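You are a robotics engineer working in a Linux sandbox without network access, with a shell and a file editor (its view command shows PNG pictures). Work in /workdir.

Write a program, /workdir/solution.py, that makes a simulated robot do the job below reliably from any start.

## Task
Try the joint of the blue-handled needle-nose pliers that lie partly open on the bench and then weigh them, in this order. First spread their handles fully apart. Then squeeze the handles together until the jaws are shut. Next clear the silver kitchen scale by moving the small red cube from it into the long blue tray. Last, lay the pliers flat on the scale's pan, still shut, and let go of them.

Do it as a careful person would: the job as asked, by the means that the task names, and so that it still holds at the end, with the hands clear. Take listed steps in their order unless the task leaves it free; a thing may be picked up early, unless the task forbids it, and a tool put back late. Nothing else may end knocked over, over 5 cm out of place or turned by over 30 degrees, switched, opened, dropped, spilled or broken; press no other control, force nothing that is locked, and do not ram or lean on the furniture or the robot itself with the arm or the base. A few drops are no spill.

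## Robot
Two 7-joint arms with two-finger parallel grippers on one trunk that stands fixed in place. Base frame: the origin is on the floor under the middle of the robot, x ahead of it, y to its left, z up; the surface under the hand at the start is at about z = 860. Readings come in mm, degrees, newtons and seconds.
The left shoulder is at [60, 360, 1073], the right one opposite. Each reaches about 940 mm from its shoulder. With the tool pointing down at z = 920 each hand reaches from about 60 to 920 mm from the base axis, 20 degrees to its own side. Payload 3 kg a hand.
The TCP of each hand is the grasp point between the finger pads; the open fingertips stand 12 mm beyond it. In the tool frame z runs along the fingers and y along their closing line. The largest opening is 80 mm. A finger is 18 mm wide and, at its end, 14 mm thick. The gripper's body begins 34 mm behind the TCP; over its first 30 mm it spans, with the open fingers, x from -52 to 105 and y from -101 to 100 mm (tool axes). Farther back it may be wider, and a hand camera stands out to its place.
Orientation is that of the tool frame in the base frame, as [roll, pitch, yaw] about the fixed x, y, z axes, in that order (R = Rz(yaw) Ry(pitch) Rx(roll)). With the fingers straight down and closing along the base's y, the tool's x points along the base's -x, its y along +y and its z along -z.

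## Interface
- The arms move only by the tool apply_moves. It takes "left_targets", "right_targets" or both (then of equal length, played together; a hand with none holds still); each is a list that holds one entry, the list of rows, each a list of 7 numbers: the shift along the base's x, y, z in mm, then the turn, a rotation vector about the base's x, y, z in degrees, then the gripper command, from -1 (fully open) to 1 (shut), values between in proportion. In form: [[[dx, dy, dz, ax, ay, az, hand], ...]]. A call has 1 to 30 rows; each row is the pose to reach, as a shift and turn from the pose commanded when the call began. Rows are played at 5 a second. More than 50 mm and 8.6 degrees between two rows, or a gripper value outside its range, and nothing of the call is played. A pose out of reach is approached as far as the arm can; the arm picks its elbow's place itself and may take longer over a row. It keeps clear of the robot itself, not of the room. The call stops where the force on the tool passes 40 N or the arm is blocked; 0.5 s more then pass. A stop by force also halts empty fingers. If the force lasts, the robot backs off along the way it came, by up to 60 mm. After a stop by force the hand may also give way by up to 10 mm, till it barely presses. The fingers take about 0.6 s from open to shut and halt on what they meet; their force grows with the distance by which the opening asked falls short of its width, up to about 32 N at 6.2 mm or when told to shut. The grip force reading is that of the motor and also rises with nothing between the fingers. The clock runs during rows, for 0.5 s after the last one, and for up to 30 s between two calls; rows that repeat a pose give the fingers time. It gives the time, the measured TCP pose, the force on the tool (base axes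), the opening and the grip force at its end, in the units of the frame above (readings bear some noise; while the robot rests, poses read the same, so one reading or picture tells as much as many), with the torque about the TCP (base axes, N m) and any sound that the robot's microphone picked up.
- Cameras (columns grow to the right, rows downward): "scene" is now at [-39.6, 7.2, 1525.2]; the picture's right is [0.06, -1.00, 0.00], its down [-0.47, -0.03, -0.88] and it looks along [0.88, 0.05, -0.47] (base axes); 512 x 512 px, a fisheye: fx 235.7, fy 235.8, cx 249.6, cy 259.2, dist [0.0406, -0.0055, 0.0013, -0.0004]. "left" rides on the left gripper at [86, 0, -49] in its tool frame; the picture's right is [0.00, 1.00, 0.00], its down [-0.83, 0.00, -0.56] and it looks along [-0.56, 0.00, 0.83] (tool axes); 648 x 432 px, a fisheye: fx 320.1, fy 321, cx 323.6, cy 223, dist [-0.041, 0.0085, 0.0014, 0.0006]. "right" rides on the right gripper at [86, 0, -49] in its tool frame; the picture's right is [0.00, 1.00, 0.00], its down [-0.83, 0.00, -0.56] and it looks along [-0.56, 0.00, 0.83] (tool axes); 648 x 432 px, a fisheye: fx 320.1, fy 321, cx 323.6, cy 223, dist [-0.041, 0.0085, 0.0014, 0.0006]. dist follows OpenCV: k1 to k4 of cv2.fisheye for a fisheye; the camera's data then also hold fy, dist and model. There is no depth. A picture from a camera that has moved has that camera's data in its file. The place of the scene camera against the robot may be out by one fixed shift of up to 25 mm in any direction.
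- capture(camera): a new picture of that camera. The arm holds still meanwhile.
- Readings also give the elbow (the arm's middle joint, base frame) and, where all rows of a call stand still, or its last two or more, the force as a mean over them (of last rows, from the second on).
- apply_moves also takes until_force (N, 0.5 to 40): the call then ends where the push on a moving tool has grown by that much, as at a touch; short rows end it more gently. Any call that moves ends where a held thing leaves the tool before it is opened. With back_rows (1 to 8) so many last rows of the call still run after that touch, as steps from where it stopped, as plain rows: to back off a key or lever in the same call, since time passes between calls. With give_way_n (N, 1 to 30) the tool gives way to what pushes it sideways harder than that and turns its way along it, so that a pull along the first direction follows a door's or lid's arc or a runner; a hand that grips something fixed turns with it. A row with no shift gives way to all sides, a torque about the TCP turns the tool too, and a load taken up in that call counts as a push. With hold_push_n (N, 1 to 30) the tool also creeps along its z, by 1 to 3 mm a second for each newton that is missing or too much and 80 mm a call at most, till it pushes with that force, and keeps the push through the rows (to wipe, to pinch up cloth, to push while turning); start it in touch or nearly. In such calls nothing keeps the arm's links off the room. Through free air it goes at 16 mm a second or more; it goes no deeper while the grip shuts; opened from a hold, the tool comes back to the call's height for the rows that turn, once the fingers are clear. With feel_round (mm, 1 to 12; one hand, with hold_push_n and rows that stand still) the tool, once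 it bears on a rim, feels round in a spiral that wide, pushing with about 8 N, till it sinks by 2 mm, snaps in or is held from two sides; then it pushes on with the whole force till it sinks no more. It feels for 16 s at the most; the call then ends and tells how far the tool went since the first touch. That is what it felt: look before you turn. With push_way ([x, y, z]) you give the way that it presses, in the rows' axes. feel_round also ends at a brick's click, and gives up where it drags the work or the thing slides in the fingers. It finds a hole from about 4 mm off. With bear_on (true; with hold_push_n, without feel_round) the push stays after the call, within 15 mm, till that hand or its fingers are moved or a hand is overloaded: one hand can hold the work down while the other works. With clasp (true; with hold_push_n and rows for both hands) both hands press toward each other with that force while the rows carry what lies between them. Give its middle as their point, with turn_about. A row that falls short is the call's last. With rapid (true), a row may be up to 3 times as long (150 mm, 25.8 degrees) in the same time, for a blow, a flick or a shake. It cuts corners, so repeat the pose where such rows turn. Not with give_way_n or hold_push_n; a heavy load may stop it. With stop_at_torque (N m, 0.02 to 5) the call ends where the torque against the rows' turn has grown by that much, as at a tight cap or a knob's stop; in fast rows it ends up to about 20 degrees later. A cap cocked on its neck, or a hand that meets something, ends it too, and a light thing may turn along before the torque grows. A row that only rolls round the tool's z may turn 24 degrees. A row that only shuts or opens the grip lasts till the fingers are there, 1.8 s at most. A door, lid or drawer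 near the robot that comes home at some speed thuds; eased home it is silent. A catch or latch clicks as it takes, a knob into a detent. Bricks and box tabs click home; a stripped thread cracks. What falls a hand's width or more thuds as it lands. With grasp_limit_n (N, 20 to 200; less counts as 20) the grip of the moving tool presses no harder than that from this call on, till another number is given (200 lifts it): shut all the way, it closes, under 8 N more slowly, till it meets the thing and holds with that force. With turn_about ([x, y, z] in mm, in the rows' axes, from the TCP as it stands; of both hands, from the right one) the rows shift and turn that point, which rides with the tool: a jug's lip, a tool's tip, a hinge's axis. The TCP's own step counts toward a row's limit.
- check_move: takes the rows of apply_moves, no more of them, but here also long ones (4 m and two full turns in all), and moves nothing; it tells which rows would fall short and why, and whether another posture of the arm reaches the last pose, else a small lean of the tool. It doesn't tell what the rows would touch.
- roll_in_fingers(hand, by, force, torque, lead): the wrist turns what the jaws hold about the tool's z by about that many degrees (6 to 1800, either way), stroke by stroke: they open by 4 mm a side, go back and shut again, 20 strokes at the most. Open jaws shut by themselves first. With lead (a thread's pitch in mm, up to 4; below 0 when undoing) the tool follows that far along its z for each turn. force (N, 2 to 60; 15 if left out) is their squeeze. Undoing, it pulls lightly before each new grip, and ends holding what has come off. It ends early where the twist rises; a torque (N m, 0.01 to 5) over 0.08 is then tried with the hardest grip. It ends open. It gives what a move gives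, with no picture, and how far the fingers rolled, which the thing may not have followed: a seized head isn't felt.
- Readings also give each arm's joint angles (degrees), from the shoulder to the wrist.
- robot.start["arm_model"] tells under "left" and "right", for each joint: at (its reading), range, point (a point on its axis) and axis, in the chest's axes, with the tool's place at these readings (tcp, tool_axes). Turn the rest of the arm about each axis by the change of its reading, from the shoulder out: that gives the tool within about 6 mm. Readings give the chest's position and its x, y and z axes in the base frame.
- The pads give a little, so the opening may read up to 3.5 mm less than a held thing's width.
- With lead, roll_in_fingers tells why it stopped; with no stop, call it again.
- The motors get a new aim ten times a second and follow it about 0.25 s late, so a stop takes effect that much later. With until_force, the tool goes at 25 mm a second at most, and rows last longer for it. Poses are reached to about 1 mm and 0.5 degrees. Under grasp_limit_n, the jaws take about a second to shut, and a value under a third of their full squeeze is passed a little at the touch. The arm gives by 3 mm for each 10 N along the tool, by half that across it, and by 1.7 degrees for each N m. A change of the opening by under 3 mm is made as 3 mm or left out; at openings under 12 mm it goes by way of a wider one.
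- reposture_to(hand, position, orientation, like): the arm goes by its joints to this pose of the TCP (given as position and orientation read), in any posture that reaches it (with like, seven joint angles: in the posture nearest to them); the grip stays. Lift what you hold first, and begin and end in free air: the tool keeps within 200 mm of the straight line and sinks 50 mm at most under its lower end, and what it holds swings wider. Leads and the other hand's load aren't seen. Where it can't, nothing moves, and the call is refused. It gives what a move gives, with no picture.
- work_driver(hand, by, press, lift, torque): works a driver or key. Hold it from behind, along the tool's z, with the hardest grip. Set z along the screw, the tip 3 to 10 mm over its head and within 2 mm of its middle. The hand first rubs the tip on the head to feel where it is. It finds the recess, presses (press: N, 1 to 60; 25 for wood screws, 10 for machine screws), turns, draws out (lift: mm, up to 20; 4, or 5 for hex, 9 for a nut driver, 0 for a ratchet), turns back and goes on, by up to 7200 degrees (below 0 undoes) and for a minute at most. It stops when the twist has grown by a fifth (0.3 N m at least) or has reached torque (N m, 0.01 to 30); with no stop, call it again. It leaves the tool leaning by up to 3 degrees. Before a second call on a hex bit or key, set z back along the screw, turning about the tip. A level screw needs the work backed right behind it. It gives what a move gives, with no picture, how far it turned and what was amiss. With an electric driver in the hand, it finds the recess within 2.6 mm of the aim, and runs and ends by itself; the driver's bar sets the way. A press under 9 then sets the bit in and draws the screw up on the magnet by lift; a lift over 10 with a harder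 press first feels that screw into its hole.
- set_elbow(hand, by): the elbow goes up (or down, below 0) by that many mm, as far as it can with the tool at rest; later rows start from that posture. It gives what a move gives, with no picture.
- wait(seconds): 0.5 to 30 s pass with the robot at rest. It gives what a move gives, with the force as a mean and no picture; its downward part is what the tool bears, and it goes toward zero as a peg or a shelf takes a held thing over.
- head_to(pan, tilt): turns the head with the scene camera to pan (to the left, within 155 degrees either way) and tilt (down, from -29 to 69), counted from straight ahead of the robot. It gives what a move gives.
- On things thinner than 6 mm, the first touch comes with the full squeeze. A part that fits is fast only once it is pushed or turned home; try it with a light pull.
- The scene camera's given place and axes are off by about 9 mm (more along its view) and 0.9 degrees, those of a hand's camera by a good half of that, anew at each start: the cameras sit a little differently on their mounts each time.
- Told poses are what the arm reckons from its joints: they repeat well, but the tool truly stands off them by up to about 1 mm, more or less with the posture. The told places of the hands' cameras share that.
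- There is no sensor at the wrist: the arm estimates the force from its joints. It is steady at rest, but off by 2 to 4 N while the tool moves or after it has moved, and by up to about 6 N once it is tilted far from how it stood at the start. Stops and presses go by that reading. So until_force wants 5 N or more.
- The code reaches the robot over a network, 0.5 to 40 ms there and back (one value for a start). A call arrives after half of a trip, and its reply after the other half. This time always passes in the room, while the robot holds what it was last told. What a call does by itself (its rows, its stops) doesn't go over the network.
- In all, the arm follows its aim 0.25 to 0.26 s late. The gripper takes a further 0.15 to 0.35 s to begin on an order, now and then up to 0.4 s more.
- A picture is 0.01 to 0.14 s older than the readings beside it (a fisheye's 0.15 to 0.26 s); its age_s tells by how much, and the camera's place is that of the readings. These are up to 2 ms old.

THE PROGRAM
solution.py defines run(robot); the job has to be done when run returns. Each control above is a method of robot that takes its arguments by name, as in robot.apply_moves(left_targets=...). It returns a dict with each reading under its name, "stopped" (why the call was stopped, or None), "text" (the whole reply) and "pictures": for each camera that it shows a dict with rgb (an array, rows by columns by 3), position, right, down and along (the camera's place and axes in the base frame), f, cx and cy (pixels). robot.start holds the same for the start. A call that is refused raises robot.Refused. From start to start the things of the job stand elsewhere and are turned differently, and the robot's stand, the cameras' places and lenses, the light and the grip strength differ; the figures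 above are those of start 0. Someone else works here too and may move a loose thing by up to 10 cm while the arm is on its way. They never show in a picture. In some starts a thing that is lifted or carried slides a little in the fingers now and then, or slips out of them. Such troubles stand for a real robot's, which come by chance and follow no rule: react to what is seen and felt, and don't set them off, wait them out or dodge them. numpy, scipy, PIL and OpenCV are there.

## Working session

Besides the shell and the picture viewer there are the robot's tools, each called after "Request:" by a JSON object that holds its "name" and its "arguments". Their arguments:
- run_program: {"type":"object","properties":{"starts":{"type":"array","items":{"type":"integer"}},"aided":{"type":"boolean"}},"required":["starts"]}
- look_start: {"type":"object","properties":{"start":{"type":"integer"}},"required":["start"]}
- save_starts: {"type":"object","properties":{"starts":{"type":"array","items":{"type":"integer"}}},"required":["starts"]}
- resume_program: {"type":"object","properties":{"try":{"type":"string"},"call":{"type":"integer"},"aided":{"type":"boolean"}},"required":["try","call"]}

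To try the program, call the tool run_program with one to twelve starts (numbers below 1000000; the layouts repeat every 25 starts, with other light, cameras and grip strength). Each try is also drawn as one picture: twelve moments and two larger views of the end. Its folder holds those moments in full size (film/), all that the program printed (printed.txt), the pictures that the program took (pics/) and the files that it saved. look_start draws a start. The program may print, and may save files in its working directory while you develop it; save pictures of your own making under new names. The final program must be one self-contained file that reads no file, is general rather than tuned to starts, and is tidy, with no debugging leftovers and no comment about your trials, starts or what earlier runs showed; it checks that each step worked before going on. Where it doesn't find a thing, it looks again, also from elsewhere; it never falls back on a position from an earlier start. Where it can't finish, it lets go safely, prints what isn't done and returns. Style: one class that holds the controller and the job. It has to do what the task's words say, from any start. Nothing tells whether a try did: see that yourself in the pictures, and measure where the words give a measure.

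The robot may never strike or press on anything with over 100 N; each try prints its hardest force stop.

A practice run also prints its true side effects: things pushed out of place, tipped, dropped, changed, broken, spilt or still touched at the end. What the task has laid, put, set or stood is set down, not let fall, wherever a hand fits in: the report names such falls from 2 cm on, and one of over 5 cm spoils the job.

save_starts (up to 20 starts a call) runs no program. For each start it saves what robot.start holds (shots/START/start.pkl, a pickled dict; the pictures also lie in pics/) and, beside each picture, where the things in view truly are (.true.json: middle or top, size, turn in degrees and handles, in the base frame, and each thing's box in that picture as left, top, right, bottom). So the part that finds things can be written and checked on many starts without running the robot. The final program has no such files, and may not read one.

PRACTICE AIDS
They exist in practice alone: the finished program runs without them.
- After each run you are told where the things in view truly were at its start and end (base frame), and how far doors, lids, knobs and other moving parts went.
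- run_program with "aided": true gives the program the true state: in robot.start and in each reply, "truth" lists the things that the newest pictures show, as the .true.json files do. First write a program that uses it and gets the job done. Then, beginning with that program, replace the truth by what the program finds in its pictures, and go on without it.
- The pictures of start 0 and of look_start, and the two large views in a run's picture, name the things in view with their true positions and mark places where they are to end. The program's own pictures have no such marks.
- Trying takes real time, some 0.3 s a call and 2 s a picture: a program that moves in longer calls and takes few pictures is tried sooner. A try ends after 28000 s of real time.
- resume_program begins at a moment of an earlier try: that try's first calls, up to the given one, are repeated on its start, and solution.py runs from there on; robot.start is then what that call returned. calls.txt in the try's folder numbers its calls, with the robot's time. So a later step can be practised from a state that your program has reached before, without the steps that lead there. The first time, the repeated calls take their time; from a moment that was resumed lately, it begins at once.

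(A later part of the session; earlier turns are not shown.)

```bash
cd /workdir && sed -n 800,1300p main.py
```

```text
        start, rows, turn = self.pose(), [], np.zeros(3)
        for pose, opening in zip(poses, openings or [self.grip[self.hand]] * len(poses)):
            short = Rotation.from_matrix(rotation(pose) @ rotation(start).T).as_rotvec(degrees=True)
            long = short * (1.0 - 360.0 / max(np.linalg.norm(short), 1e-9))
            turn = short if np.linalg.norm(short - turn) <= np.linalg.norm(long - turn) else long
            command = np.clip(1.0 - 2.0 * opening / MAX_OPENING, -1.0, 1.0)
            rows.append([float(value) for value in (*(pose[:3] - start[:3]), *turn, command)])
        return rows

    def play(self, poses, openings=None, **options):
        rows = self.rows(poses, openings)
        self.readings.update(self.robot.apply_moves(**{self.hand + "_targets": [rows]}, **options))
        return not self.readings["stopped"]

    def move(self, waypoints, pace, **options):
        """Move through the waypoints; true if the hand got to the last one."""
        poses = self.path(waypoints, pace)
        poses.append(poses[-1])
        for first in range(0, len(poses), 30):
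            if not self.play(poses[first:first + 30], **options):
                return False
        miss = self.pose() - poses[-1]
        return np.linalg.norm(miss[:3]) < 5.0 and np.abs(wrap(miss[3:])).max() < 3.0

    def travel(self, goal, opening=None):
        """Go to a pose in free air, over the top of the things."""
        if opening is not None:
            self.grip[self.hand] = opening
        start = self.pose()
        waypoints = [goal]
        if np.linalg.norm((goal - start)[:2]) > 80.0 or abs(wrap(goal[3] - start[3])) > 20.0:
            height = self.bench + VIEW_HEIGHT
            waypoints = [raised(pose, height - pose[2]) for pose in (start, goal) if pose[2] < height - 5.0] + [goal]
        if not (self.move(waypoints, FREE_PACE) or self.move([goal], CARRY_PACE, until_force=15.0)):
            raise RuntimeError("the arm did not get where it was sent")
        if opening is not None and abs(self.opening() - opening) > 2.0:
            self.set_opening(opening)

    def rise(self):
        self.move([raised(self.pose(), 20.0), raised(self.pose(), APPROACH + 10.0)], CARRY_PACE)

    def set_opening(self, opening, gently=False):
        count = int(abs(opening - self.opening()) / 4.0) + 1 if gently else 1
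        openings = [*np.linspace(self.opening(), opening, count + 1)[1:], opening, opening]
        self.grip[self.hand] = opening
        self.play([self.pose()] * len(openings), openings)

    # ------------------------------------------------------------------ looking

    def survey(self):
        """Find all things from above, going on to other lookouts while one is missing."""
        missing = list(KINDS)
        for number, lookout in enumerate(LOOKOUTS):
            x, y, z, yaw = lookout
            side = SIDE[self.hand]
            self.travel(np.array([x, side * y, z, side * yaw, 0.0, 0.0]), opening=MAX_OPENING)
            view = self.capture()
            missing = [kind for kind in missing if not self.locate(view, kind, search=True)]
            if number == 0:
                self.overview = view
            if not missing:
                self.overview.things = dict(self.things)
                return
        raise RuntimeError("not found: " + ", ".join(missing))

    def viewpoint(self, kind, yaw, tilt):
        """The pose from which the hand camera looks at a thing from close by."""
        thing = self.things[kind]
        point = np.r_[placed([VIEW_STATION if kind == "pliers" else 0.0, 0.0], thing), thing[2]]
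        pose = np.array([0.0, 0.0, thing[2] + VIEW_HEIGHT, yaw, np.clip(tilt, -24.0, 8.0), 0.0])
        eye, sight = rotation(pose) @ CAMERA_PLACE, rotation(pose) @ CAMERA_AXIS
        pose[:2] = (point - eye + sight * (VIEW_HEIGHT + eye[2]) / sight[2])[:2]
        return within_reach(self.hand, pose)

    def look_at(self, kind, like=None):
        """Update the things from close by, with the hand turned like a given pose or as it is."""
        like = self.pose() if like is None else like
        for _ in range(2):
            pose = self.viewpoint(kind, like[3], like[4])
            if not wrist_allows(self.hand, pose):
                pose = self.viewpoint(kind, bearing(self.hand, pose), 0.0)
            self.travel(pose, opening=MAX_OPENING)
            view = self.capture()
            found = {other: self.locate(view, other) for other in KINDS}
            if found[kind] and False not in found.values():
                return view
            self.survey()
            like = np.r_[like[:3], bearing(self.hand, self.things[kind]), 0.0, 0.0]
        return None

    def still_there(self, kind):
        """Whether a thing is where it was, as far as the camera of the laden hand can tell."""
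        before = self.things[kind]
        found = self.locate(self.capture(), kind)
        return found is not False and alike(self.things[kind], before, 12.0)

    def pliers_sag(self):
        """Whether the held pliers hang so low that they could catch on the scale's edge."""
        expected, view = self.things["pliers"], self.capture()
        if plane_distance(footprint("pliers", expected), self.box("scale")).max() < 0.0:
            return False
        pose = self.fit(view, "pliers", expected, (expected, np.array([4.0, 4.0, 4.0, 4.0, 0.5, 10.0, 6.0])))
        seen, match = self.agreement(view, "pliers", pose)
        sag = footprint("pliers", expected)[:, 2].min() - footprint("pliers", pose)[:, 2].min()
        return sag > SAG_LIMIT or (seen > 0.2 and match < 0.5)

    def calibrate(self):
        """Find how the hand camera sits on its mount, from the pliers seen from two sides."""
        for _ in range(3):
            if self.hand in self.calibrated:
                return
            views, poses = [], []
            for turn in (-55.0, 55.0):
                yaw = bearing(self.hand, self.things["pliers"]) + SIDE[self.hand] * turn
                view = self.look_at("pliers", np.array([0.0, 0.0, 0.0, yaw, 0.0, 0.0]))
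                if view is not None:
                    views.append(view)
                    poses.append(self.things["pliers"])
            if len(views) == 2 and self.fit_mount(views, poses):
                self.calibrated.add(self.hand)
                for view, kind in product([self.overview, views[-1]], KINDS):
                    self.locate(view, kind)

    def capture(self):
        self.readings.update(self.robot.capture(camera=self.hand))
        return self.view_of(self.readings["pictures"][self.hand])

    def view_of(self, picture):
        rays = self.rays[self.hand]
        axes = Rotation.from_matrix(np.column_stack([picture[name] for name in ("right", "down", "along")])).as_matrix()
        usable = ((rays[..., 2] > np.cos(np.radians(LENS_ANGLE))) & (rays @ axes[2] < -0.35)
                  & ~hidden_by_hand(rays @ (axes.T @ rotation(self.pose())), self.opening()))
        evidence = colour_evidence(picture["rgb"], usable, picture["f"] / (picture["position"][2] - self.bench))
        edges = {kind: rays[colour_edges(evidence[kind])] for kind in KINDS}
        return SimpleNamespace(hand=self.hand, picture=picture, axes=axes, evidence=evidence, edges=edges)

    def camera(self, view, mount=None):
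        """The true place and axes of the camera of a view."""
        mount = self.mount[view.hand] if mount is None else mount
        return (np.asarray(view.picture["position"]) + view.axes @ mount[:3],
                view.axes @ Rotation.from_rotvec(mount[3:], degrees=True).as_matrix())

    def sample(self, view, image, points):
        """The values of an image at points of the room; zero outside the picture."""
        eye, axes = self.camera(view)
        columns, rows = (np.rint(value).astype(int) for value in lens_pixels(view.picture, (points - eye) @ axes))
        inside = (rows >= 0) & (rows < image.shape[0]) & (columns >= 0) & (columns < image.shape[1])
        return np.where(inside, image[np.where(inside, rows, 0), np.where(inside, columns, 0)], 0)

    def locate(self, view, kind, search=False):
        """Update a thing from a view. True: found; False: not where it was; None: out of sight."""
        known = self.things.get(kind)
        if known is not None:
            if self.agreement(view, kind, known)[0] < (0.6 if search or kind in ("pliers", "cube") else 0.17):
                if not search:
                    return None
            elif self.accept(view, kind, [known]):
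                return True
        return search and self.accept(view, kind, self.guesses(view, kind))

    def accept(self, view, kind, guesses):
        """Fit each guess and keep the best fit, if it is a good one."""
        fits = [self.fit(view, kind, guess) for guess in guesses]
        rated = [(*self.agreement(view, kind, pose), pose) for pose in fits]
        least_seen = 0.5 if kind in ("pliers", "cube") else 0.15
        known = self.things.get(kind)
        good = [(match, pose) for seen, match, pose in rated if seen > least_seen
                and match > (0.62 if kind == "cube" and known is not None and alike(pose, known, 100.0) else 0.78)]
        if not good:
            return False
        pose = max(good, key=lambda entry: entry[0])[1]
        if kind == "scale":
            pose[3] += 0.0 if self.display_is_ahead(view, pose) else 180.0
        self.things[kind] = pose
        return True

    def display_is_ahead(self, view, scale):
        """Whether the scale's yaw points to its end with the greenish display."""
        if "scale" in self.things:
            return abs(wrap(scale[3] - self.things["scale"][3])) < 90.0
        greenness = np.log(cv2.blur(view.picture["rgb"], (3, 3)) + 5.0) @ [-0.5, 1.0, -0.5]
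        zone = DISPLAY + lattice(np.linspace(-9.0, 9.0, 7), np.linspace(-28.0, 28.0, 20))
        ahead, behind = (np.percentile(self.sample(view, greenness, at_height(
            placed(way * zone, scale), scale[2] + SIZE["scale"][2])), 75) for way in (1.0, -1.0))
        return ahead >= behind

    def guesses(self, view, kind):
        """Rough poses of a thing from its colour alone."""
        if kind == "cube":
            return self.cube_guesses(view)
        z = self.bench + (2.0 * HANDLE_RADIUS if kind == "pliers" else SIZE[kind][2])
        seen = self.sample(view, view.evidence[kind], at_height(MAP, z)).astype(np.float32)
        seen[~self.bench_top(view) & (seen > 0)] = 0.0
        if kind == "pliers":
            shapes = [np.array([0.0, 0.0, 0.0, yaw, joint, 0.0, 0.0]) for yaw in range(0, 360, 6) for joint in (2, 14, 27)]
        else:
            shapes = [np.array([0.0, 0.0, 0.0, yaw]) for yaw in range(0, 180, 6)]
        best_score, best = 0.0, []
        for shape in shapes:
            cells = np.rint(coloured_part(kind, shape)[:, :2] / MAP_CELL).astype(int)
            half = np.abs(cells).max() + 9
            inside = np.zeros((2 * half + 1, 2 * half + 1), np.float32)
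            inside[cells[:, 0] + half, cells[:, 1] + half] = 1.0
            inside = cv2.dilate(inside, np.ones((3, 3)))
            rim = cv2.dilate(inside, np.ones((15, 15))) - cv2.dilate(inside, np.ones((3, 3)))
            template = inside / inside.sum() - 0.9 * rim / rim.sum()
            scores = cv2.filter2D(seen, -1, template, borderType=cv2.BORDER_CONSTANT)
            cell = np.unravel_index(scores.argmax(), scores.shape)
            if scores[cell] > best_score:
                best_score, best = scores[cell], [np.r_[MAP[cell], self.bench, shape[3:]]]
        return best

    def bench_top(self, view):
        """The cells of the map within the outline of the wood that a view shows."""
        wood = (self.sample(view, view.evidence["wood"], at_height(MAP, self.bench)) > 0).astype(np.uint8)
        cells = cv2.findNonZero(cv2.morphologyEx(wood, cv2.MORPH_OPEN, np.ones((7, 7))))
        return (wood if cells is None else cv2.fillConvexPoly(np.zeros_like(wood), cv2.convexHull(cells), 1)) > 0

    def cube_guesses(self, view):
        """One guess for each red patch and third of a quarter turn."""
        eye, axes = self.camera(view)
        _, _, stats, centres = cv2.connectedComponentsWithStats((view.evidence["cube"] > 0).astype(np.uint8))
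        guesses = []
        for column, row in np.rint(centres[1:][stats[1:, cv2.CC_STAT_AREA] > 60]).astype(int):
            ray = axes @ self.rays[view.hand][row, column]
            for level in self.bench + np.array([SIZE["scale"][2], TRAY_FLOOR, 0.0]):
                point = (eye + ray * (level + 20.0 - eye[2]) / ray[2])[:2]
                if abs(self.level_under(point) - level) < 1.0:
                    break
            if "cube" in self.things or level > self.bench:
                guesses += [np.r_[point, level, yaw] for yaw in (0.0, 30.0, 60.0)]
        return guesses

    def edge_errors(self, view, kind, pose, edges, mount=None):
        """How far edges lie off a thing's silhouette, in units of their likely error."""
        eye, axes = self.camera(view, mount)
        rays = edges @ axes.T
        height = eye[2] - pose[2]
        error = 0.004 * height / np.maximum(-rays[:, 2], 0.3) ** (1 if kind == "pliers" else 2)
        return silhouette_distance(kind, pose, eye, rays) / error

    def near_edges(self, view, kind, pose, reach):
        eye, axes = self.camera(view)
        edges = view.edges[kind]
        edges = edges[np.abs(silhouette_distance(kind, pose, eye, edges @ axes.T)) < reach]
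        return edges[::len(edges) // 400 + 1]

    def resting_prior(self, kind, guess):
        """The pose that a thing at rest near a guess should have, and how far each entry may be off."""
        if kind != "pliers":
            level = self.level_under(guess) if kind == "cube" else self.bench
            return np.r_[guess[:2], level, guess[3]], np.array([20.0, 20.0, 0.01, 30.0])
        underside = footprint(kind, guess)
        propped = any(np.abs(plane_distance(underside, self.box(other))).min() < 4.0
                      for other in ("scale", "tray") if other in self.things)
        lean = 8.0 if propped and self.hand in self.calibrated else 0.1
        height = lean if self.hand in self.calibrated else 4.0
        return (np.r_[guess[:2], np.median(self.level_under(underside)), guess[3:5], 0.0, 0.0],
                np.array([20.0, 20.0, height, 30.0, 30.0, lean, lean]))

    def fit(self, view, kind, guess, prior=None):
        """The pose near a guess at which a thing's silhouette best fits the edges of its colour."""
        def residuals(pose):
            return np.r_[softened(self.edge_errors(view, kind, pose, edges), scale), (pose - expected) / doubt]

        pose = np.array(guess, float)
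        for reach, scale in ((22.0, 4.0), (10.0, 1.5), (5.0, 1.0)):
            expected, doubt = prior or self.resting_prior(kind, pose)
            edges = self.near_edges(view, kind, pose, reach)
            if len(edges) < 20:
                break
            pose = least_squares(residuals, pose, x_scale=np.minimum(doubt, 1.0) ** 0.25, max_nfev=30).x
        return pose

    def agreement(self, view, kind, pose):
        """The share of a thing that a view could show, and how well its colour fills just that."""
        evidence = view.evidence[kind]
        top = coloured_part(kind, pose)
        seen = np.mean(self.sample(view, evidence, top) != 0)
        eye, axes = self.camera(view)
        middle = top.mean(0)
        radius = np.linalg.norm(top - middle, axis=1).max() + 45.0
        distance = np.linalg.norm(middle - eye)
        cone = self.rays[view.hand] @ (axes.T @ (middle - eye) / distance)
        rows, columns = np.nonzero((evidence != 0) & (cone > np.sqrt(max(1.0 - (radius / distance) ** 2, 0.0))))
        rows, columns = rows[::len(rows) // 9000 + 1], columns[::len(rows) // 9000 + 1]
        outside = silhouette_distance(kind, pose, eye, self.rays[view.hand][rows, columns] @ axes.T)
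        own = evidence[rows, columns] > 0
        blur = 0.006 * distance
        within, around = own[outside < -min(blur, 2.5)], own[(outside > 2.0 * blur) & (outside < 2.0 * blur + 10.0)]
        if len(within) < 10:
            return 0.0, 0.0
        return seen, within.mean() - (around.mean() if len(around) > 10 else 0.0)

    def fit_mount(self, views, poses):
        """Fit the camera's shift and turn on its mount; false if the views do not agree."""
        if self.overview.hand == self.hand:
            from_above = self.fit(self.overview, "pliers", poses[0])
            if self.agreement(self.overview, "pliers", from_above)[1] > 0.75:
                views, poses = views + [self.overview], poses + [from_above]
        edges = [self.near_edges(view, "pliers", pose, 3.0) for view, pose in zip(views, poses)]
        expected = np.r_[np.zeros(6), self.resting_prior("pliers", poses[0])[0]]
        doubt = np.array([6.0, 6.0, 6.0, 0.5, 0.5, 0.5, 50.0, 50.0, 0.7, 30.0, 30.0, 0.2, 0.2])

        def errors(values):
            return [self.edge_errors(view, "pliers", values[6:], rays, values[:6])
                    for view, rays in zip(views, edges)]

        def residuals(values):
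            return np.concatenate([softened(error, 2.0) for error in errors(values)] + [(values - expected) / doubt])

        values = least_squares(residuals, expected, max_nfev=40).x
        if np.linalg.norm(values[:3]) > 30.0 or max(np.median(np.abs(error)) for error in errors(values)) > 1.0:
            return False
        self.mount[self.hand] = values[:6]
        return True

    def free_bench(self):
        """For each cell of the map, the distance to the nearest unknown thing or the bench's edge."""
        wood = self.sample(self.overview, self.overview.evidence["wood"], at_height(MAP, self.bench)) > 0
        for kind, pose in self.overview.things.items():
            for box in solid_parts(kind, pose) if kind == "pliers" else [bounding_box(kind, pose)]:
                wood |= plane_distance(MAP, box) < (12.0 if kind == "pliers" else 30.0)
        wood = cv2.morphologyEx(wood.astype(np.uint8), cv2.MORPH_CLOSE, np.ones((4, 4)))
        return cv2.distanceTransform(wood, cv2.DIST_L2, 5) * MAP_CELL


def run(robot):
    PliersJob(robot).run()
```

```bash
cd /workdir && cat dev/wrap.py && cat dev/tr.sh && cat dev/ed.py && ls tries 2>/dev/null; ls -d */ 
```

```text
# ---- development wrapper
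import pickle, time, traceback
np.set_printoptions(precision=1, suppress=True, linewidth=200)
class Spy:
    def __init__(s, robot):
        s._r = robot; s.start = robot.start; s.Refused = robot.Refused; s.n = 0; s.T = {}; s.raw = {}; s.log = []; s.note(robot.start)
    def note(s, rep):
        for t in rep.get('truth') or []:
            if 'top' not in t: s.raw[t['name']] = t
        th = s.raw
        try:
            h = th['pliers handle']
            s.T['pliers'] = np.r_[h['pivot'][:2], h['pivot'][2]-5, th['needle-nose pliers']['yaw']-h['now']/2, h['now'], th['needle-nose pliers'].get('tilt',0), 0]
            for k, n, o in [('scale', 'kitchen scale', -90), ('tray', 'parts tray', 0), ('cube', 'test cube', 0)]:
                s.T[k] = np.r_[th[n]['centre'][:2], th[n]['foot_top_z'][0], th[n]['yaw']+o]
        except KeyError: pass
    def __getattr__(s, name):
        f = getattr(s._r, name)
        def g(**kw):
            rep = f(**kw); s.n += 1; s.note(rep)
            if name == 'apply_moves':
                h = 'left' if 'left_targets' in kw else 'right'
                s.log.append(f"   #{s.n} t{rep['time']} {len(kw[h+'_targets'][0])}r {rep[h+'_position']} {rep[h+'_orientation']} F{rep[h+'_contact_force']} op{rep[h+'_opening']} gf{rep[h+'_grip_force']} {rep['stopped'] or ''} {rep.get('sound') or ''} P{s.T.get('pliers')} C{s.T.get('cube')}")
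                if rep['stopped'] and 'changed by' not in rep['stopped'] and ('left the' not in rep['stopped'] or np.abs(np.array(kw[h+'_targets'][0])[:, :6]).max() > 3): print('  !', s.n, rep['stopped'].split(': ')[1][:30])
            if name == 'check_move' and any('short' in k for k in rep): s.log.append('   check ' + rep['text'][:200])
            return rep
        return g
def err(k, a, b):
    d = a-b; p = {'tray': 180, 'cube': 90}.get(k, 360); d[3] = (d[3]+p/2) % p-p/2; return d
class Dev(PliersJob):
    views = []
    def capture(s):
        v = super().capture(); s.views.append(dict(picture=v.picture, hand=s.hand, pose=s.pose(), opening=s.opening(), T=dict(s.robot.T), things={k: p.copy() for k, p in s.things.items()}, mount=s.mount[s.hand].copy(), bench=s.bench, n=s.robot.n)); s.last = v; return v
    def locate(s, view, kind, search=False):
        r = super().locate(view, kind, search)
        T = s.robot.T.get(kind)
        s.robot.log.append(f"  locate {kind} search={search} -> {r} " + (f"{s.things[kind]} err {err(kind, s.things[kind], T) if T is not None else ''} %.2f/%.2f" % s.agreement(view, kind, s.things[kind]) if kind in s.things else ''))
        return r
    def best_plan(s, planner):
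        t = time.time(); p = super().best_plan(planner)
        s.robot.log.append(f"  plan {planner.__name__} {time.time()-t:.1f}s " + (f"cost {p.cost:.1f} grasp {p.grasp} op {p.opening:.0f} w {p.width} goal {p.goal} rel {p.release}" if p else 'NONE')); return p
    def fit(s, view, kind, guess, prior=None):
        p = super().fit(view, kind, guess, prior)
        if prior: s.robot.log.append(f"  held {p} exp {guess} true {s.robot.T.get(kind)} sag {footprint(kind, guess)[:, 2].min()-footprint(kind, p)[:, 2].min():.1f} %.2f/%.2f" % s.agreement(view, kind, p))
        return p
    def hover(s, plan, kind):
        r = super().hover(plan, kind)
        if r: s.robot.log.append("  hover %.2f/%.2f" % s.agreement(s.last, kind, s.things[kind]))
        return r
    def fit_mount(s, views, poses):
        r = super().fit_mount(views, poses); s.robot.log.append(f"  mount {r} {np.round(s.mount[s.hand], 2).tolist()}"); return r
def traced(name):
    def f(s, *a, **k):
        s.robot.log.append(f"> {name} {[x for x in a if isinstance(x, str)]}")
        r = getattr(PliersJob, name)(s, *a, **k)
        if name in STEPS:
            s.robot.log.append(f"< {name} {r}"); (r is True) or print(' ', name, r, s.robot.n)
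        return r
    return f
STEPS = ['spread_handles', 'squeeze_handles', 'clear_scale', 'weigh_pliers', 'check_result', 'move_pliers_aside', 'back_off']
for n in STEPS + ['survey', 'look_at', 'take', 'transfer', 'land', 'release', 'let_go']: setattr(Dev, n, traced(n))
_print = print
def print(*a):
    if a[0] != 'Done:': _print(*a)
def run(robot):
    spy = Spy(robot); job = Dev(spy)
    try: job.run()
    except Exception: print(traceback.format_exc()[-900:])
    open('trace.txt', 'w').write('\n'.join(spy.log)); pickle.dump(job.views, open('views.pkl', 'wb'))
#!/bin/bash
# usage: tr.sh rundir fromcall tocall [all]
awk -v a=$2 -v b=$3 '/^ +#[0-9]+/{n=substr($1,2)+0} n>=a && n<=b' $1/trace.txt | { if [ -z "$4" ]; then grep -v -- '-> None'; else cat; fi; } | sed 's/ \+/ /g; s/stopped in row \([0-9]*\) (\(left\|right\) hand): the held thing left the tool[^P]*/LEFT@\1 /; s/stopped in row \([0-9]*\) (\(left\|right\) hand): the force on the tool changed[^P]*/TOUCH@\1 /; s/search=False -> //; s/search=True/S/; s/locate //; s/\.\( \|\]\)/\1/g; s/, / /g' | cut -c1-210
class Ed:
    def __init__(s,f='/workdir/main.py'): s.f=f; s.s=open(f).read()
    def rep(s,a,b,n=1):
        assert s.s.count(a)==n,(s.s.count(a),a)
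        s.s=s.s.replace(a,b)
    def between(s,a,b,new):
        i=s.s.index(a); j=s.s.index(b,i+1); s.s=s.s[:i]+new+s.s[j:]
    def save(s):
        open(s.f,'w').write(s.s); compile(s.s,s.f,'exec')
        open('/workdir/solution.py','w').write(s.s+open('/workdir/dev/wrap.py').read())
dev/
pics/
runs/
shots/
start0/
```

Request:
{"name": "run_program", "arguments": {"starts": [4,5,3,2], "aided": true}}

```text
start 4: the program ran to its end; ended at 146 s after 106 calls; force stops 0; side effects: none; picture: runs/009_start4/film.png
truly, at the start (base frame, mm): pliers handle middle [670.0, -52.0, 865.0], turned to 11.6 degrees (shut 0.0, open 30.0); test cube middle [688.0, 107.0, 893.0], turned 144.0 degrees; parts tray top [699.0, -239.0, 863.0], turned -15.0 degrees; needle-nose pliers middle [689.0, -80.0, 865.0], turned -156.0 degrees; kitchen scale pan top [750.0, 112.0, 878.0], turned 180.0 degrees; parts tray middle [699.0, -239.0, 872.0], turned -15.0 degrees; kitchen scale tare button middle [695.0, 216.0, 879.0], slid to -0.0 (shut 0.0, open 2.0); kitchen scale middle [750.0, 130.0, 869.0], turned 180.0 degrees; failed print middle [880.0, -381.0, 871.0], turned 180.0 degrees; dryer dial middle [941.0, -300.0, 887.0], turned to -50.0 degrees (shut -50.0, open 50.0); hex driver middle [879.0, 330.0, 866.0], turned 180.0 degrees; fresh desiccant sachet middle [880.0, -490.0, 868.0]; failed print middle [900.0, -100.0, 871.0], turned 180.0 degrees; ball bearing middle [880.0, 430.0, 863.0], turned 180.0 degrees; dryer start button middle [969.0, -470.0, 912.0], slid to -0.0 (shut 0.0, open 3.0); ball bearing middle [880.0, 470.0, 863.0], turned 180.0 degrees
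truly, at the end (base frame, mm): pliers handle middle [734.0, 120.0, 883.0], turned to 0.0 degrees (shut 0.0, open 30.0); test cube middle [642.0, -222.0, 879.0], turned 144.0 degrees; parts tray top [699.0, -239.0, 863.0], turned -15.0 degrees; needle-nose pliers middle [759.0, 111.0, 883.0], turned -133.0 degrees; kitchen scale pan top [750.0, 112.0, 878.0], turned 180.0 degrees; kitchen scale middle [750.0, 130.0, 869.0], turned 180.0 degrees; exhaust switch middle [687.0, -729.0, 1174.0], turned to -12.0 degrees (shut -12.0, open 12.0); kitchen scale tare button middle [695.0, 216.0, 879.0], slid to -0.0 (shut 0.0, open 2.0); parts tray middle [699.0, -239.0, 872.0], turned -15.0 degrees; failed print middle [900.0, -100.0, 871.0], turned 180.0 degrees; meter dial middle [514.0, -855.0, 1038.0], turned to 0.0 degrees (shut -60.0, open 60.0)
truly, parts that move: pliers handle turns from 0 (shut) to 30 (open) degrees: 11.6 at the start, 0 to 30 on the way, 0 at the end; kitchen scale tare button slides from 0 (shut) to 2 (open) mm: -0 at the start, -0 to -0 on the way, -0 at the end; dryer dial turns from -50 (shut) to 50 (open) degrees: -50 at the start, -50 to -50 on the way, -50 at the end; dryer start button slides from 0 (shut) to 3 (open) mm: -0 at the start, -0 to -0 on the way, -0 at the end; top tool cabinet drawer slides from 0 (shut) to 375 (open) mm: 0 at the start, 0 to 0 on the way, 0 at the end; second tool cabinet drawer slides from 0 (shut) to 375 (open) mm: 0 at the start, 0 to 0 on the way, 0 at the end; exhaust switch turns from -12 (shut) to 12 (open) degrees: -12 at the start, -12 to -12 on the way, -12 at the end; meter dial turns from -60 (shut) to 60 (open) degrees: 0 at the start, 0 to 0 on the way, 0 at the end
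  spread_handles True 23
  squeeze_handles True 50
  clear_scale True 76
  weigh_pliers True 104

start 5: the program ran to its end; ended at 299 s after 216 calls; force stops 0; side effects: none; picture: runs/009_start5/film.png
truly, at the start (base frame, mm): pliers handle middle [636.0, 75.0, 865.0], turned to 11.6 degrees (shut 0.0, open 30.0); test cube middle [820.0, 184.0, 893.0], turned 48.0 degrees; parts tray top [735.0, -210.0, 863.0], turned 89.0 degrees; needle-nose pliers middle [607.0, 58.0, 865.0], turned 109.0 degrees; kitchen scale pan top [750.0, 212.0, 878.0], turned 180.0 degrees; parts tray middle [735.0, -210.0, 872.0], turned 89.0 degrees; kitchen scale tare button middle [695.0, 316.0, 879.0], slid to -0.0 (shut 0.0, open 2.0); failed print middle [880.0, -281.0, 871.0], turned 180.0 degrees; kitchen scale middle [750.0, 230.0, 869.0], turned 180.0 degrees; dryer dial middle [941.0, -200.0, 887.0], turned to -50.0 degrees (shut -50.0, open 50.0); failed print middle [900.0, 0.0, 871.0], turned 180.0 degrees; fresh desiccant sachet middle [880.0, -390.0, 868.0]
truly, at the end (base frame, mm): pliers handle middle [748.0, 229.0, 883.0], turned to 0.0 degrees (shut 0.0, open 30.0); test cube middle [738.0, -157.0, 879.0], turned 48.0 degrees; parts tray top [735.0, -211.0, 863.0], turned 89.0 degrees; needle-nose pliers middle [738.0, 205.0, 883.0], turned 135.0 degrees; kitchen scale pan top [750.0, 212.0, 878.0], turned 180.0 degrees; meter dial middle [514.0, -755.0, 1038.0], turned to 0.0 degrees (shut -60.0, open 60.0); multimeter middle [514.0, -776.0, 1022.0], turned 178.0 degrees; parts tray middle [735.0, -211.0, 872.0], turned 89.0 degrees; plain carton middle [529.0, -767.0, 971.0], turned -140.0 degrees; stickered carton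 middle [498.0, -747.0, 929.0], turned -173.0 degrees; kitchen scale middle [750.0, 230.0, 869.0], turned 180.0 degrees; failed print middle [900.0, 0.0, 871.0], turned 180.0 degrees; quick start booklet middle [447.0, -779.0, 906.0], turned -168.0 degrees
truly, parts that move: pliers handle turns from 0 (shut) to 30 (open) degrees: 11.6 at the start, -0 to 30 on the way, 0 at the end; kitchen scale tare button slides from 0 (shut) to 2 (open) mm: -0 at the start, -0 to -0 on the way, -0 at the end; dryer dial turns from -50 (shut) to 50 (open) degrees: -50 at the start, -50 to -50 on the way, -50 at the end; exhaust switch turns from -12 (shut) to 12 (open) degrees: -12 at the start, -12 to -12 on the way, -12 at the end; top tool cabinet drawer slides from 0 (shut) to 375 (open) mm: 0 at the start, 0 to 0 on the way, 0 at the end; dryer lid turns from 0 (shut) to 100 (open) degrees: -0 at the start, -0 to -0 on the way, -0 at the end; dryer start button slides from 0 (shut) to 3 (open) mm: -0 at the start, -0 to -0 on the way, -0 at the end; meter dial turns from -60 (shut) to 60 (open) degrees: 0 at the start, 0 to 0 on the way, 0 at the end
  move_pliers_aside None 24
  spread_handles True 40
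  squeeze_handles True 67
  clear_scale True 94
  weigh_pliers False 125
  back_off False 139
  weigh_pliers False 141
  ! 154 the held thing left the tool; 
  weigh_pliers False 160
  weigh_pliers False 182
  weigh_pliers True 214

start 3: the program ran to its end; ended at 200 s after 152 calls; force stops 0; side effects: test cube tipped; picture: runs/009_start3/film.png
truly, at the start (base frame, mm): pliers handle middle [719.0, -82.0, 865.0], turned to 11.6 degrees (shut 0.0, open 30.0); test cube middle [755.0, 71.0, 893.0], turned 136.0 degrees; parts tray top [720.0, -215.0, 863.0], turned -180.0 degrees; needle-nose pliers middle [705.0, -52.0, 865.0], turned 13.0 degrees; kitchen scale pan top [700.0, 112.0, 878.0], turned 180.0 degrees; kitchen scale tare button middle [645.0, 216.0, 879.0], slid to -0.0 (shut 0.0, open 2.0); parts tray middle [720.0, -215.0, 872.0], turned -180.0 degrees; kitchen scale middle [700.0, 130.0, 869.0], turned 180.0 degrees; failed print middle [831.0, -380.0, 871.0], turned -180.0 degrees; hex driver middle [828.0, 330.0, 866.0], turned 180.0 degrees
truly, at the end (base frame, mm): pliers handle middle [721.0, -76.0, 865.0], turned to 0.0 degrees (shut 0.0, open 30.0); test cube middle [680.0, -12.0, 875.0], turned -163.0 degrees; parts tray top [720.0, -215.0, 863.0], turned -180.0 degrees; needle-nose pliers middle [707.0, -54.0, 865.0], turned 11.0 degrees; kitchen scale pan top [700.0, 112.0, 878.0], turned -180.0 degrees; exhaust switch middle [637.0, -729.0, 1174.0], turned to -12.0 degrees (shut -12.0, open 12.0); kitchen scale middle [700.0, 130.0, 869.0], turned -180.0 degrees; kitchen scale tare button middle [645.0, 216.0, 879.0], slid to -0.0 (shut 0.0, open 2.0); meter dial middle [464.0, -855.0, 1038.0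], turned to 0.0 degrees (shut -60.0, open 60.0)
truly, parts that move: pliers handle turns from 0 (shut) to 30 (open) degrees: 11.6 at the start, -0 to 30 on the way, 0 at the end; kitchen scale tare button slides from 0 (shut) to 2 (open) mm: -0 at the start, -0 to -0 on the way, -0 at the end; meter dial turns from -60 (shut) to 60 (open) degrees: 0 at the start, 0 to 0 on the way, 0 at the end; dryer dial turns from -50 (shut) to 50 (open) degrees: -50 at the start, -50 to -50 on the way, -50 at the end; top tool cabinet drawer slides from 0 (shut) to 375 (open) mm: 0 at the start, 0 to 0 on the way, 0 at the end; dryer start button slides from 0 (shut) to 3 (open) mm: -0 at the start, -0 to -0 on the way, -0 at the end; exhaust switch turns from -12 (shut) to 12 (open) degrees: -12 at the start, -12 to -12 on the way, -12 at the end
  spread_handles True 23
  squeeze_handles True 50
  back_off False 60
  clear_scale False 62
  back_off False 72
  clear_scale False 74
  back_off False 84
  clear_scale False 86
  back_off False 96
  clear_scale False 98
  back_off False 108
  clear_scale False 110
  back_off False 120
  clear_scale False 122
  ! 137 the held thing left the tool; 
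  clear_scale False 149
  clear_scale False 151
Stopping (no attempt worked). Not done: move the cube into the tray; lay the shut pliers on the pan; leave the cube in the tray and the pliers on the pan

start 2: the program ran to its end; ended at 279 s after 184 calls; force stops 0; side effects: none; picture: runs/009_start2/film.png
truly, at the start (base frame, mm): pliers handle middle [805.0, 17.0, 865.0], turned to 11.6 degrees (shut 0.0, open 30.0); test cube middle [866.0, 202.0, 893.0], turned 107.0 degrees; parts tray top [820.0, -115.0, 863.0], turned -180.0 degrees; needle-nose pliers middle [804.0, 50.0, 865.0], turned -9.0 degrees; kitchen scale pan top [800.0, 212.0, 878.0], turned -180.0 degrees; kitchen scale tare button middle [745.0, 316.0, 879.0], slid to -0.0 (shut 0.0, open 2.0); parts tray middle [820.0, -115.0, 872.0], turned -180.0 degrees; kitchen scale middle [800.0, 230.0, 869.0], turned -180.0 degrees; failed print middle [931.0, -280.0, 871.0], turned -180.0 degrees; dryer dial middle [991.0, -200.0, 887.0], turned to -50.0 degrees (shut -50.0, open 50.0); fresh desiccant sachet middle [930.0, -390.0, 868.0]; failed print middle [950.0, 0.0, 871.0], turned 180.0 degrees; dryer start button middle [1019.0, -370.0, 912.0], slid to -0.0 (shut 0.0, open 3.0); hex driver middle [928.0, 430.0, 866.0], turned 180.0 degrees
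truly, at the end (base frame, mm): pliers handle middle [774.0, 20.0, 865.0], turned to -0.0 degrees (shut 0.0, open 30.0); test cube middle [845.0, 296.0, 893.0], turned 102.0 degrees; parts tray top [822.0, -165.0, 863.0], turned -167.0 degrees; needle-nose pliers middle [770.0, 46.0, 865.0], turned -14.0 degrees; kitchen scale pan top [800.0, 212.0, 878.0], turned 180.0 degrees; kitchen scale tare button middle [745.0, 316.0, 879.0], slid to -0.0 (shut 0.0, open 2.0); kitchen scale middle [800.0, 230.0, 869.0], turned 180.0 degrees; hex driver middle [928.0, 430.0, 866.0], turned 180.0 degrees; ball bearing middle [930.0, 530.0, 863.0], turned -180.0 degrees; ball bearing middle [930.0, 570.0, 863.0], turned -180.0 degrees; printed wheel middle [1000.0, 560.0, 866.0], turned -180.0 degrees; failed print middle [950.0, 0.0, 871.0], turned 180.0 degrees; meter dial middle [564.0, -755.0, 1038.0], turned to 0.0 degrees (shut -60.0, open 60.0); multimeter middle [565.0, -776.0, 1022.0], turned 178.0 degrees; printed cup middle [1200.0, 260.0, 898.0], turned 180.0 degrees; printed housing middle [1190.0, 390.0, 877.0], turned -90.0 degrees
truly, parts that move: pliers handle turns from 0 (shut) to 30 (open) degrees: 11.6 at the start, -0 to 30 on the way, -0 at the end; kitchen scale tare button slides from 0 (shut) to 2 (open) mm: -0 at the start, -0 to -0 on the way, -0 at the end; dryer dial turns from -50 (shut) to 50 (open) degrees: -50 at the start, -50 to -50 on the way, -50 at the end; dryer start button slides from 0 (shut) to 3 (open) mm: -0 at the start, -0 to -0 on the way, -0 at the end; meter dial turns from -60 (shut) to 60 (open) degrees: 0 at the start, 0 to 0 on the way, 0 at the end; top tool cabinet drawer slides from 0 (shut) to 375 (open) mm: 0 at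 the start, 0 to 0 on the way, 0 at the end
  move_pliers_aside None 24
  spread_handles True 40
  squeeze_handles True 67
  back_off False 77
  clear_scale False 79
  clear_scale False 111
  back_off False 121
  clear_scale False 123
  back_off False 133
  clear_scale False 135
  back_off False 145
  clear_scale False 147
  back_off False 157
  clear_scale False 159
  back_off False 169
  clear_scale False 171
  back_off False 181
  clear_scale False 183
Stopping (no attempt worked). Not done: move the cube into the tray; lay the shut pliers on the pan; leave the cube in the tray and the pliers on the pan
```

```bash
cd /workdir && dev/tr.sh runs/009_start3 50 64; echo ......; dev/tr.sh runs/009_start3 122 152
```

```text
 #52 t70.2 9r [734.8 96.2 977.8] [179.9 7.9 135.7] F[-0.4 0.6 0.0] op79.6 gf0.0 P[676 -71 860 11 -0 0 0] C[755 71 878 136]
 scale True [699.3 132.4 860.4 90.2] err [-0.7 2.4 0.4 0.2] 0.49/0.98
 pliers True [677.6 -70.8 860.4 10.7 0.9 -0 -0 ] err [ 1.6 0.2 0.4 -0.3 0.9 -0 -0 ] 0.76/1.00
 cube True [755.8 73.3 878.4 -43.2] err [0.8 2.3 0.4 0.8] 1.00/1.00
 plan cube_plans 1.2s cost 23.9 grasp [754.3 74.7 898.7 -43.2 20 0 ] op 58 w 30.0 goal [ 660.9 -213.5 863.4 -73.2] rel [ 660.3 -211.5 879.2 -73.2 20 0 ]
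> transfer ['cube']
> take ['cube']
 #55 t72.1 3r [753.9 74.5 958.3] [-179.7 20.0 137.2] F[-0.3 0.5 0.8] op57.8 gf0.1 P[676 -71 860 11 -0 0 0] C[755 71 878 136]
 #56 t74.8 11r [755.1 74.2 929.1] [179.9 19.9 136.7] F[-0.4 0.9 1.9] op57.8 gf0.0 P[676 -71 860 11 -0 0 0] C[755 71 878 136]
> back_off []
 #58 t77.0 8r [754.7 74.8 999.2] [179.9 19.9 136.7] F[-0.2 -0.3 1.8] op57.8 gf0.0 P[676 -71 860 11 -0 0 0] C[755 71 878 136]
> survey []
 #59 t79.1 8r [639.2 -0.2 1200.1] [179.9 0.2 180.0] F[0.5 0.9 0.8] op79.6 gf0.1 P[676 -71 860 11 -0 0 0] C[755 71 878 136]
 scale S -> True [698.8 130.8 860.4 90.1] err [-1.2 0.8 0.4 0.1] 0.95/0.92
 tray S -> True [ 718.2 -211.9 860.4 -0.1] err [-1.8 3.1 0.4 -0.1] 1.00/1.00
 pliers S -> True [675.4 -70.9 860.4 10.6 0.5 -0 0 ] err [-0.6 0.1 0.4 -0.4 0.5 -0 0 ] 1.00/0.98
 cube S -> True [753.6 71.5 878.4 -43.7] err [-1.4 0.5 0.4 0.3] 1.00/1.00
< back_off False
> look_at ['cube']
 #61 t81.6 9r [739.9 71.6 978.0] [179.9 0.1 180.0] F[0.9 0.0 -0.2] op79.6 gf0.1 P[676 -71 860 11 -0 0 0] C[755 71 878 136]
 scale True [697.3 132.3 860.4 90.2] err [-2.7 2.3 0.4 0.2] 0.60/1.00
 tray True [ 716 -217.5 860.4 1.9] err [-4 -2.5 0.4 1.9] 0.33/1.00
 pliers True [676 -70.3 860.4 10.8 0.4 -0 0 ] err [-0 0.7 0.4 -0.2 0.4 -0 0 ] 1.00/0.99
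 cube True [753.7 72.3 878.4 -43.4] err [-1.3 1.3 0.4 0.6] 1.00/1.00
< clear_scale False
> clear_scale []
 plan cube_plans 1.9s cost 26.4 grasp [752.2 73.7 898.7 -43.4 20 0 ] op 58 w 30.0 goal [ 656 -219.4 863.4 -73.4] rel [ 655.4 -217.5 879.2 -73.4 20 0 ]
> look_at ['cube']
 #64 t84.7 8r [731.3 93.2 978.4] [-179.6 7.9 136.6] F[0.1 1.2 0.7] op79.6 gf0.0 P[676 -71 860 11 -0 0 0] C[755 71 878 136]
 scale True [699.1 131.6 860.4 90.1] err [-0.9 1.6 0.4 0.1] 0.51/0.98
 pliers True [677 -72 860.4 10.5 1.3 -0 -0 ] err [ 1 -1 0.4 -0.5 1.3 -0 -0 ] 0.78/1.00
 cube True [755.3 72.4 878.4 -43 ] err [0.3 1.4 0.4 1 ] 1.00/1.00
 plan cube_plans 1.7s cost 23.8 grasp [753.8 73.8 898.7 -43 20 0 ] op 58 w 30.0 goal [ 656 -219.4 863.4 -73 ] rel [ 655.4 -217.5 879.2 -73 20 0 ]
> transfer ['cube']
> take ['cube']
......
 #124 t158.2 8r [731.6 92.7 978.9] [-179.7 7.9 136.6] F[-0.5 0.0 1.4] op79.6 gf0.1 P[676 -71 860 11 -0 0 0] C[755 71 878 136]
 scale True [698.6 130.1 860.4 90.3] err [-1.4 0.1 0.4 0.3] 0.51/0.99
 pliers True [676.5 -74.4 860.4 10.1 2.1 -0 -0 ] err [ 0.5 -3.4 0.4 -0.9 2.1 -0 -0 ] 0.78/1.00
 cube True [755.2 71.5 878.4 -43.4] err [0.2 0.5 0.4 0.6] 1.00/1.00
 plan cube_plans 1.2s cost 23.8 grasp [753.7 72.9 898.7 -43.4 20 0 ] op 58 w 30.0 goal [ 655.8 -216.3 863.4 -73.4] rel [ 655.2 -214.4 879.2 -73.4 20 0 ]
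> transfer ['cube']
> take ['cube']
 #127 t160.0 3r [753.9 73.1 959.1] [179.8 19.7 136.5] F[-0.8 0.2 0.7] op57.8 gf0.0 P[676 -71 860 11 -0 0 0] C[755 71 878 136]
 #128 t162.9 12r [753.3 72.3 927.7] [-179.9 20.3 136.6] F[-0.2 1.6 0.6] op57.8 gf0.0 P[676 -71 860 11 -0 0 0] C[755 71 878 136]
 hover 0.00/0.08
 #130 t165.7 11r [754.0 73.7 898.7] [179.9 19.9 136.6] F[0.3 0.7 0.3] op57.8 gf0.1 P[676 -71 860 11 -0 0 0] C[755 71 878 136]
 #131 t168.2 9r [754.0 73.8 898.8] [179.9 19.9 136.6] F[0.2 0.8 0.4] op29.9 gf0.9 P[676 -71 860 11 -0 0 0] C[756 72 878 137]
 #132 t169.5 3r [754.0 73.8 898.8] [179.9 19.9 136.6] F[0.3 0.8 0.5] op29.9 gf34.9 P[676 -71 860 11 -0 0 0] C[756 72 878 137]
 #133 t170.6 3r [753.3 72.4 920.9] [179.9 19.9 136.6] F[0.0 -0.1 0.9] op29.9 gf34.7 P[676 -71 860 11 -0 0 0] C[755 70 900 137]
 #134 t172.1 5r [742.0 37.1 920.5] [-179.8 20.0 132.9] F[0.3 1.0 0.5] op29.9 gf34.8 P[676 -71 860 11 -0 0 0] C[744 35 900 133]
 #135 t173.6 5r [728.2 0.8 921.5] [-179.8 20.0 129.0] F[0.3 0.5 0.0] op29.9 gf35.1 P[676 -71 860 11 -0 0 0] C[730 -2 900 129]
 #136 t175.1 5r [717.7 -34.3 920.1] [179.6 20.0 125.2] F[-0.3 1.1 0.7] op29.9 gf34.9 P[676 -71 860 11 -0 0 0] C[719 -37 899 125]
 #137 t176.8 5r [704.0 -71.1 920.8] [180.0 20.2 121.8] F[0.4 0.8 0.4] op0.0 gf27.3 LEFT@5 P[676 -71 860 11 0 0 0] C[ 680 -12 860 -163]
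> release []
 #138 t181.1 14r [704.0 -71.0 920.8] [180.0 20.2 121.8] F[0.4 0.7 0.5] op43.9 gf0.0 P[676 -71 860 11 0 0 0] C[ 680 -12 860 -163]
 #139 t183.2 8r [704.2 -70.9 990.6] [180.0 20.2 121.8] F[0.0 0.5 -0.3] op43.9 gf0.0 P[676 -71 860 11 0 0 0] C[ 680 -12 860 -163]
> survey []
 #140 t185.8 10r [639.7 -0.6 1200.4] [-180.0 0.0 -179.9] F[1.2 -0.3 -0.5] op79.9 gf0.1 P[676 -71 860 11 0 0 0] C[ 680 -12 860 -163]
 scale S -> True [697.5 131.7 860.4 90.1] err [-2.5 1.7 0.4 0.1] 1.00/0.90
 tray S -> True [ 720 -209.7 860.4 0.2] err [-0 5.3 0.4 0.2] 1.00/1.00
 pliers S -> True [675.8 -69.9 860.4 10.8 0.5 -0 0 ] err [-0.2 1.1 0.4 -0.2 0.5 -0 0 ] 1.00/0.99
 cube S -> True [ 816.5 -354.6 860.4 3.5] err [ 136.5 -342.6 0.4 -13.5] 1.00/0.99
> look_at ['cube']
 #142 t189.0 10r [626.4 -185.2 959.6] [179.9 0.0 -180.0] F[0.6 1.1 0.2] op79.9 gf0.1 P[676 -71 860 11 0 0 0] C[ 680 -12 860 -163]
 scale True [697.5 131.7 860.4 90.1] err [-2.5 1.7 0.4 0.1] 0.33/1.00
 tray True [ 720.2 -215 860.4 -0 ] err [ 0.2 0 0.4 -0 ] 0.86/0.99
> survey []
 #144 t191.6 10r [639.9 0.5 1200.8] [-180.0 0.0 -180.0] F[1.0 0.2 1.8] op79.9 gf0.1 P[676 -71 860 11 0 0 0] C[ 680 -12 860 -163]
 scale S -> True [699.1 133.2 860.4 90.6] err [-0.9 3.2 0.4 0.6] 1.00/0.91
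 tray S -> True [ 720.1 -209.1 860.4 -0 ] err [ 0.1 5.9 0.4 -0 ] 1.00/1.00
 pliers S -> True [676.3 -68.7 860.4 10.7 0.5 -0 0 ] err [ 0.3 2.3 0.4 -0.3 0.5 -0 0 ] 1.00/0.98
 cube S -> True [ 817.8 -355.2 860.4 3 ] err [ 137.8 -343.2 0.4 -14 ] 1.00/0.99
 #146 t194.3 10r [632.0 -180.3 959.6] [-180.0 -0.3 136.6] F[0.4 -0.6 0.2] op79.9 gf0.1 P[676 -71 860 11 0 0 0] C[ 680 -12 860 -163]
 tray True [ 720.6 -213.1 860.4 0.2] err [0.6 1.9 0.4 0.2] 0.67/1.00
 pliers True [677.9 -69.3 860.4 11.1 1 0 -0 ] err [ 1.9 1.7 0.4 0.1 1 0 -0 ] 1.00/0.95
> survey []
 #148 t197.0 10r [640.8 -0.0 1200.9] [-179.8 0.2 -179.9] F[-0.4 2.4 0.1] op79.9 gf0.0 P[676 -71 860 11 0 0 0] C[ 680 -12 860 -163]
 scale S -> True [698.5 133.1 860.4 90.2] err [-1.5 3.1 0.4 0.2] 0.99/0.89
 tray S -> True [ 719.4 -208.5 860.4 0 ] err [-0.6 6.5 0.4 0 ] 1.00/1.00
 pliers S -> True [676 -68.7 860.4 10.8 0.4 -0 -0 ] err [ 0 2.3 0.4 -0.2 0.4 -0 -0 ] 1.00/0.98
 cube S -> True [ 817 -354.2 860.4 3.7] err [ 137 -342.2 0.4 -13.3] 1.00/0.98
< clear_scale False
> clear_scale []
 plan cube_plans 0.1s NONE
> survey []
 #150 t198.2 2r [639.6 -0.0 1199.5] [-179.9 0.2 -180.0] F[1.3 0.8 0.2] op79.9 gf0.1 P[676 -71 860 11 0 0 0] C[ 680 -12 860 -163]
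 scale S -> True [698.9 131.7 860.4 90.4] err [-1.1 1.7 0.4 0.4] 1.00/0.90
 tray S -> True [ 719.6 -210.4 860.4 -0 ] err [-0.4 4.6 0.4 -0 ] 1.00/1.00
 pliers S -> True [675.6 -70 860.4 10.7 0.5 -0 -0 ] err [-0.4 1 0.4 -0.3 0.5 -0 -0 ] 1.00/0.98
 cube S -> True [ 816.9 -357.6 860.4 0.2] err [ 136.9 -345.6 0.4 -16.8] 1.00/0.97
< clear_scale False
> let_go []
 #152 t200.5 8r [627.0 7.1 1269.8] [-179.9 0.3 -180.0] F[0.7 -0.7 -0.2] op79.9 gf0.1 P[676 -71 860 11 0 0 0] C[ 680 -12 860 -163]
```

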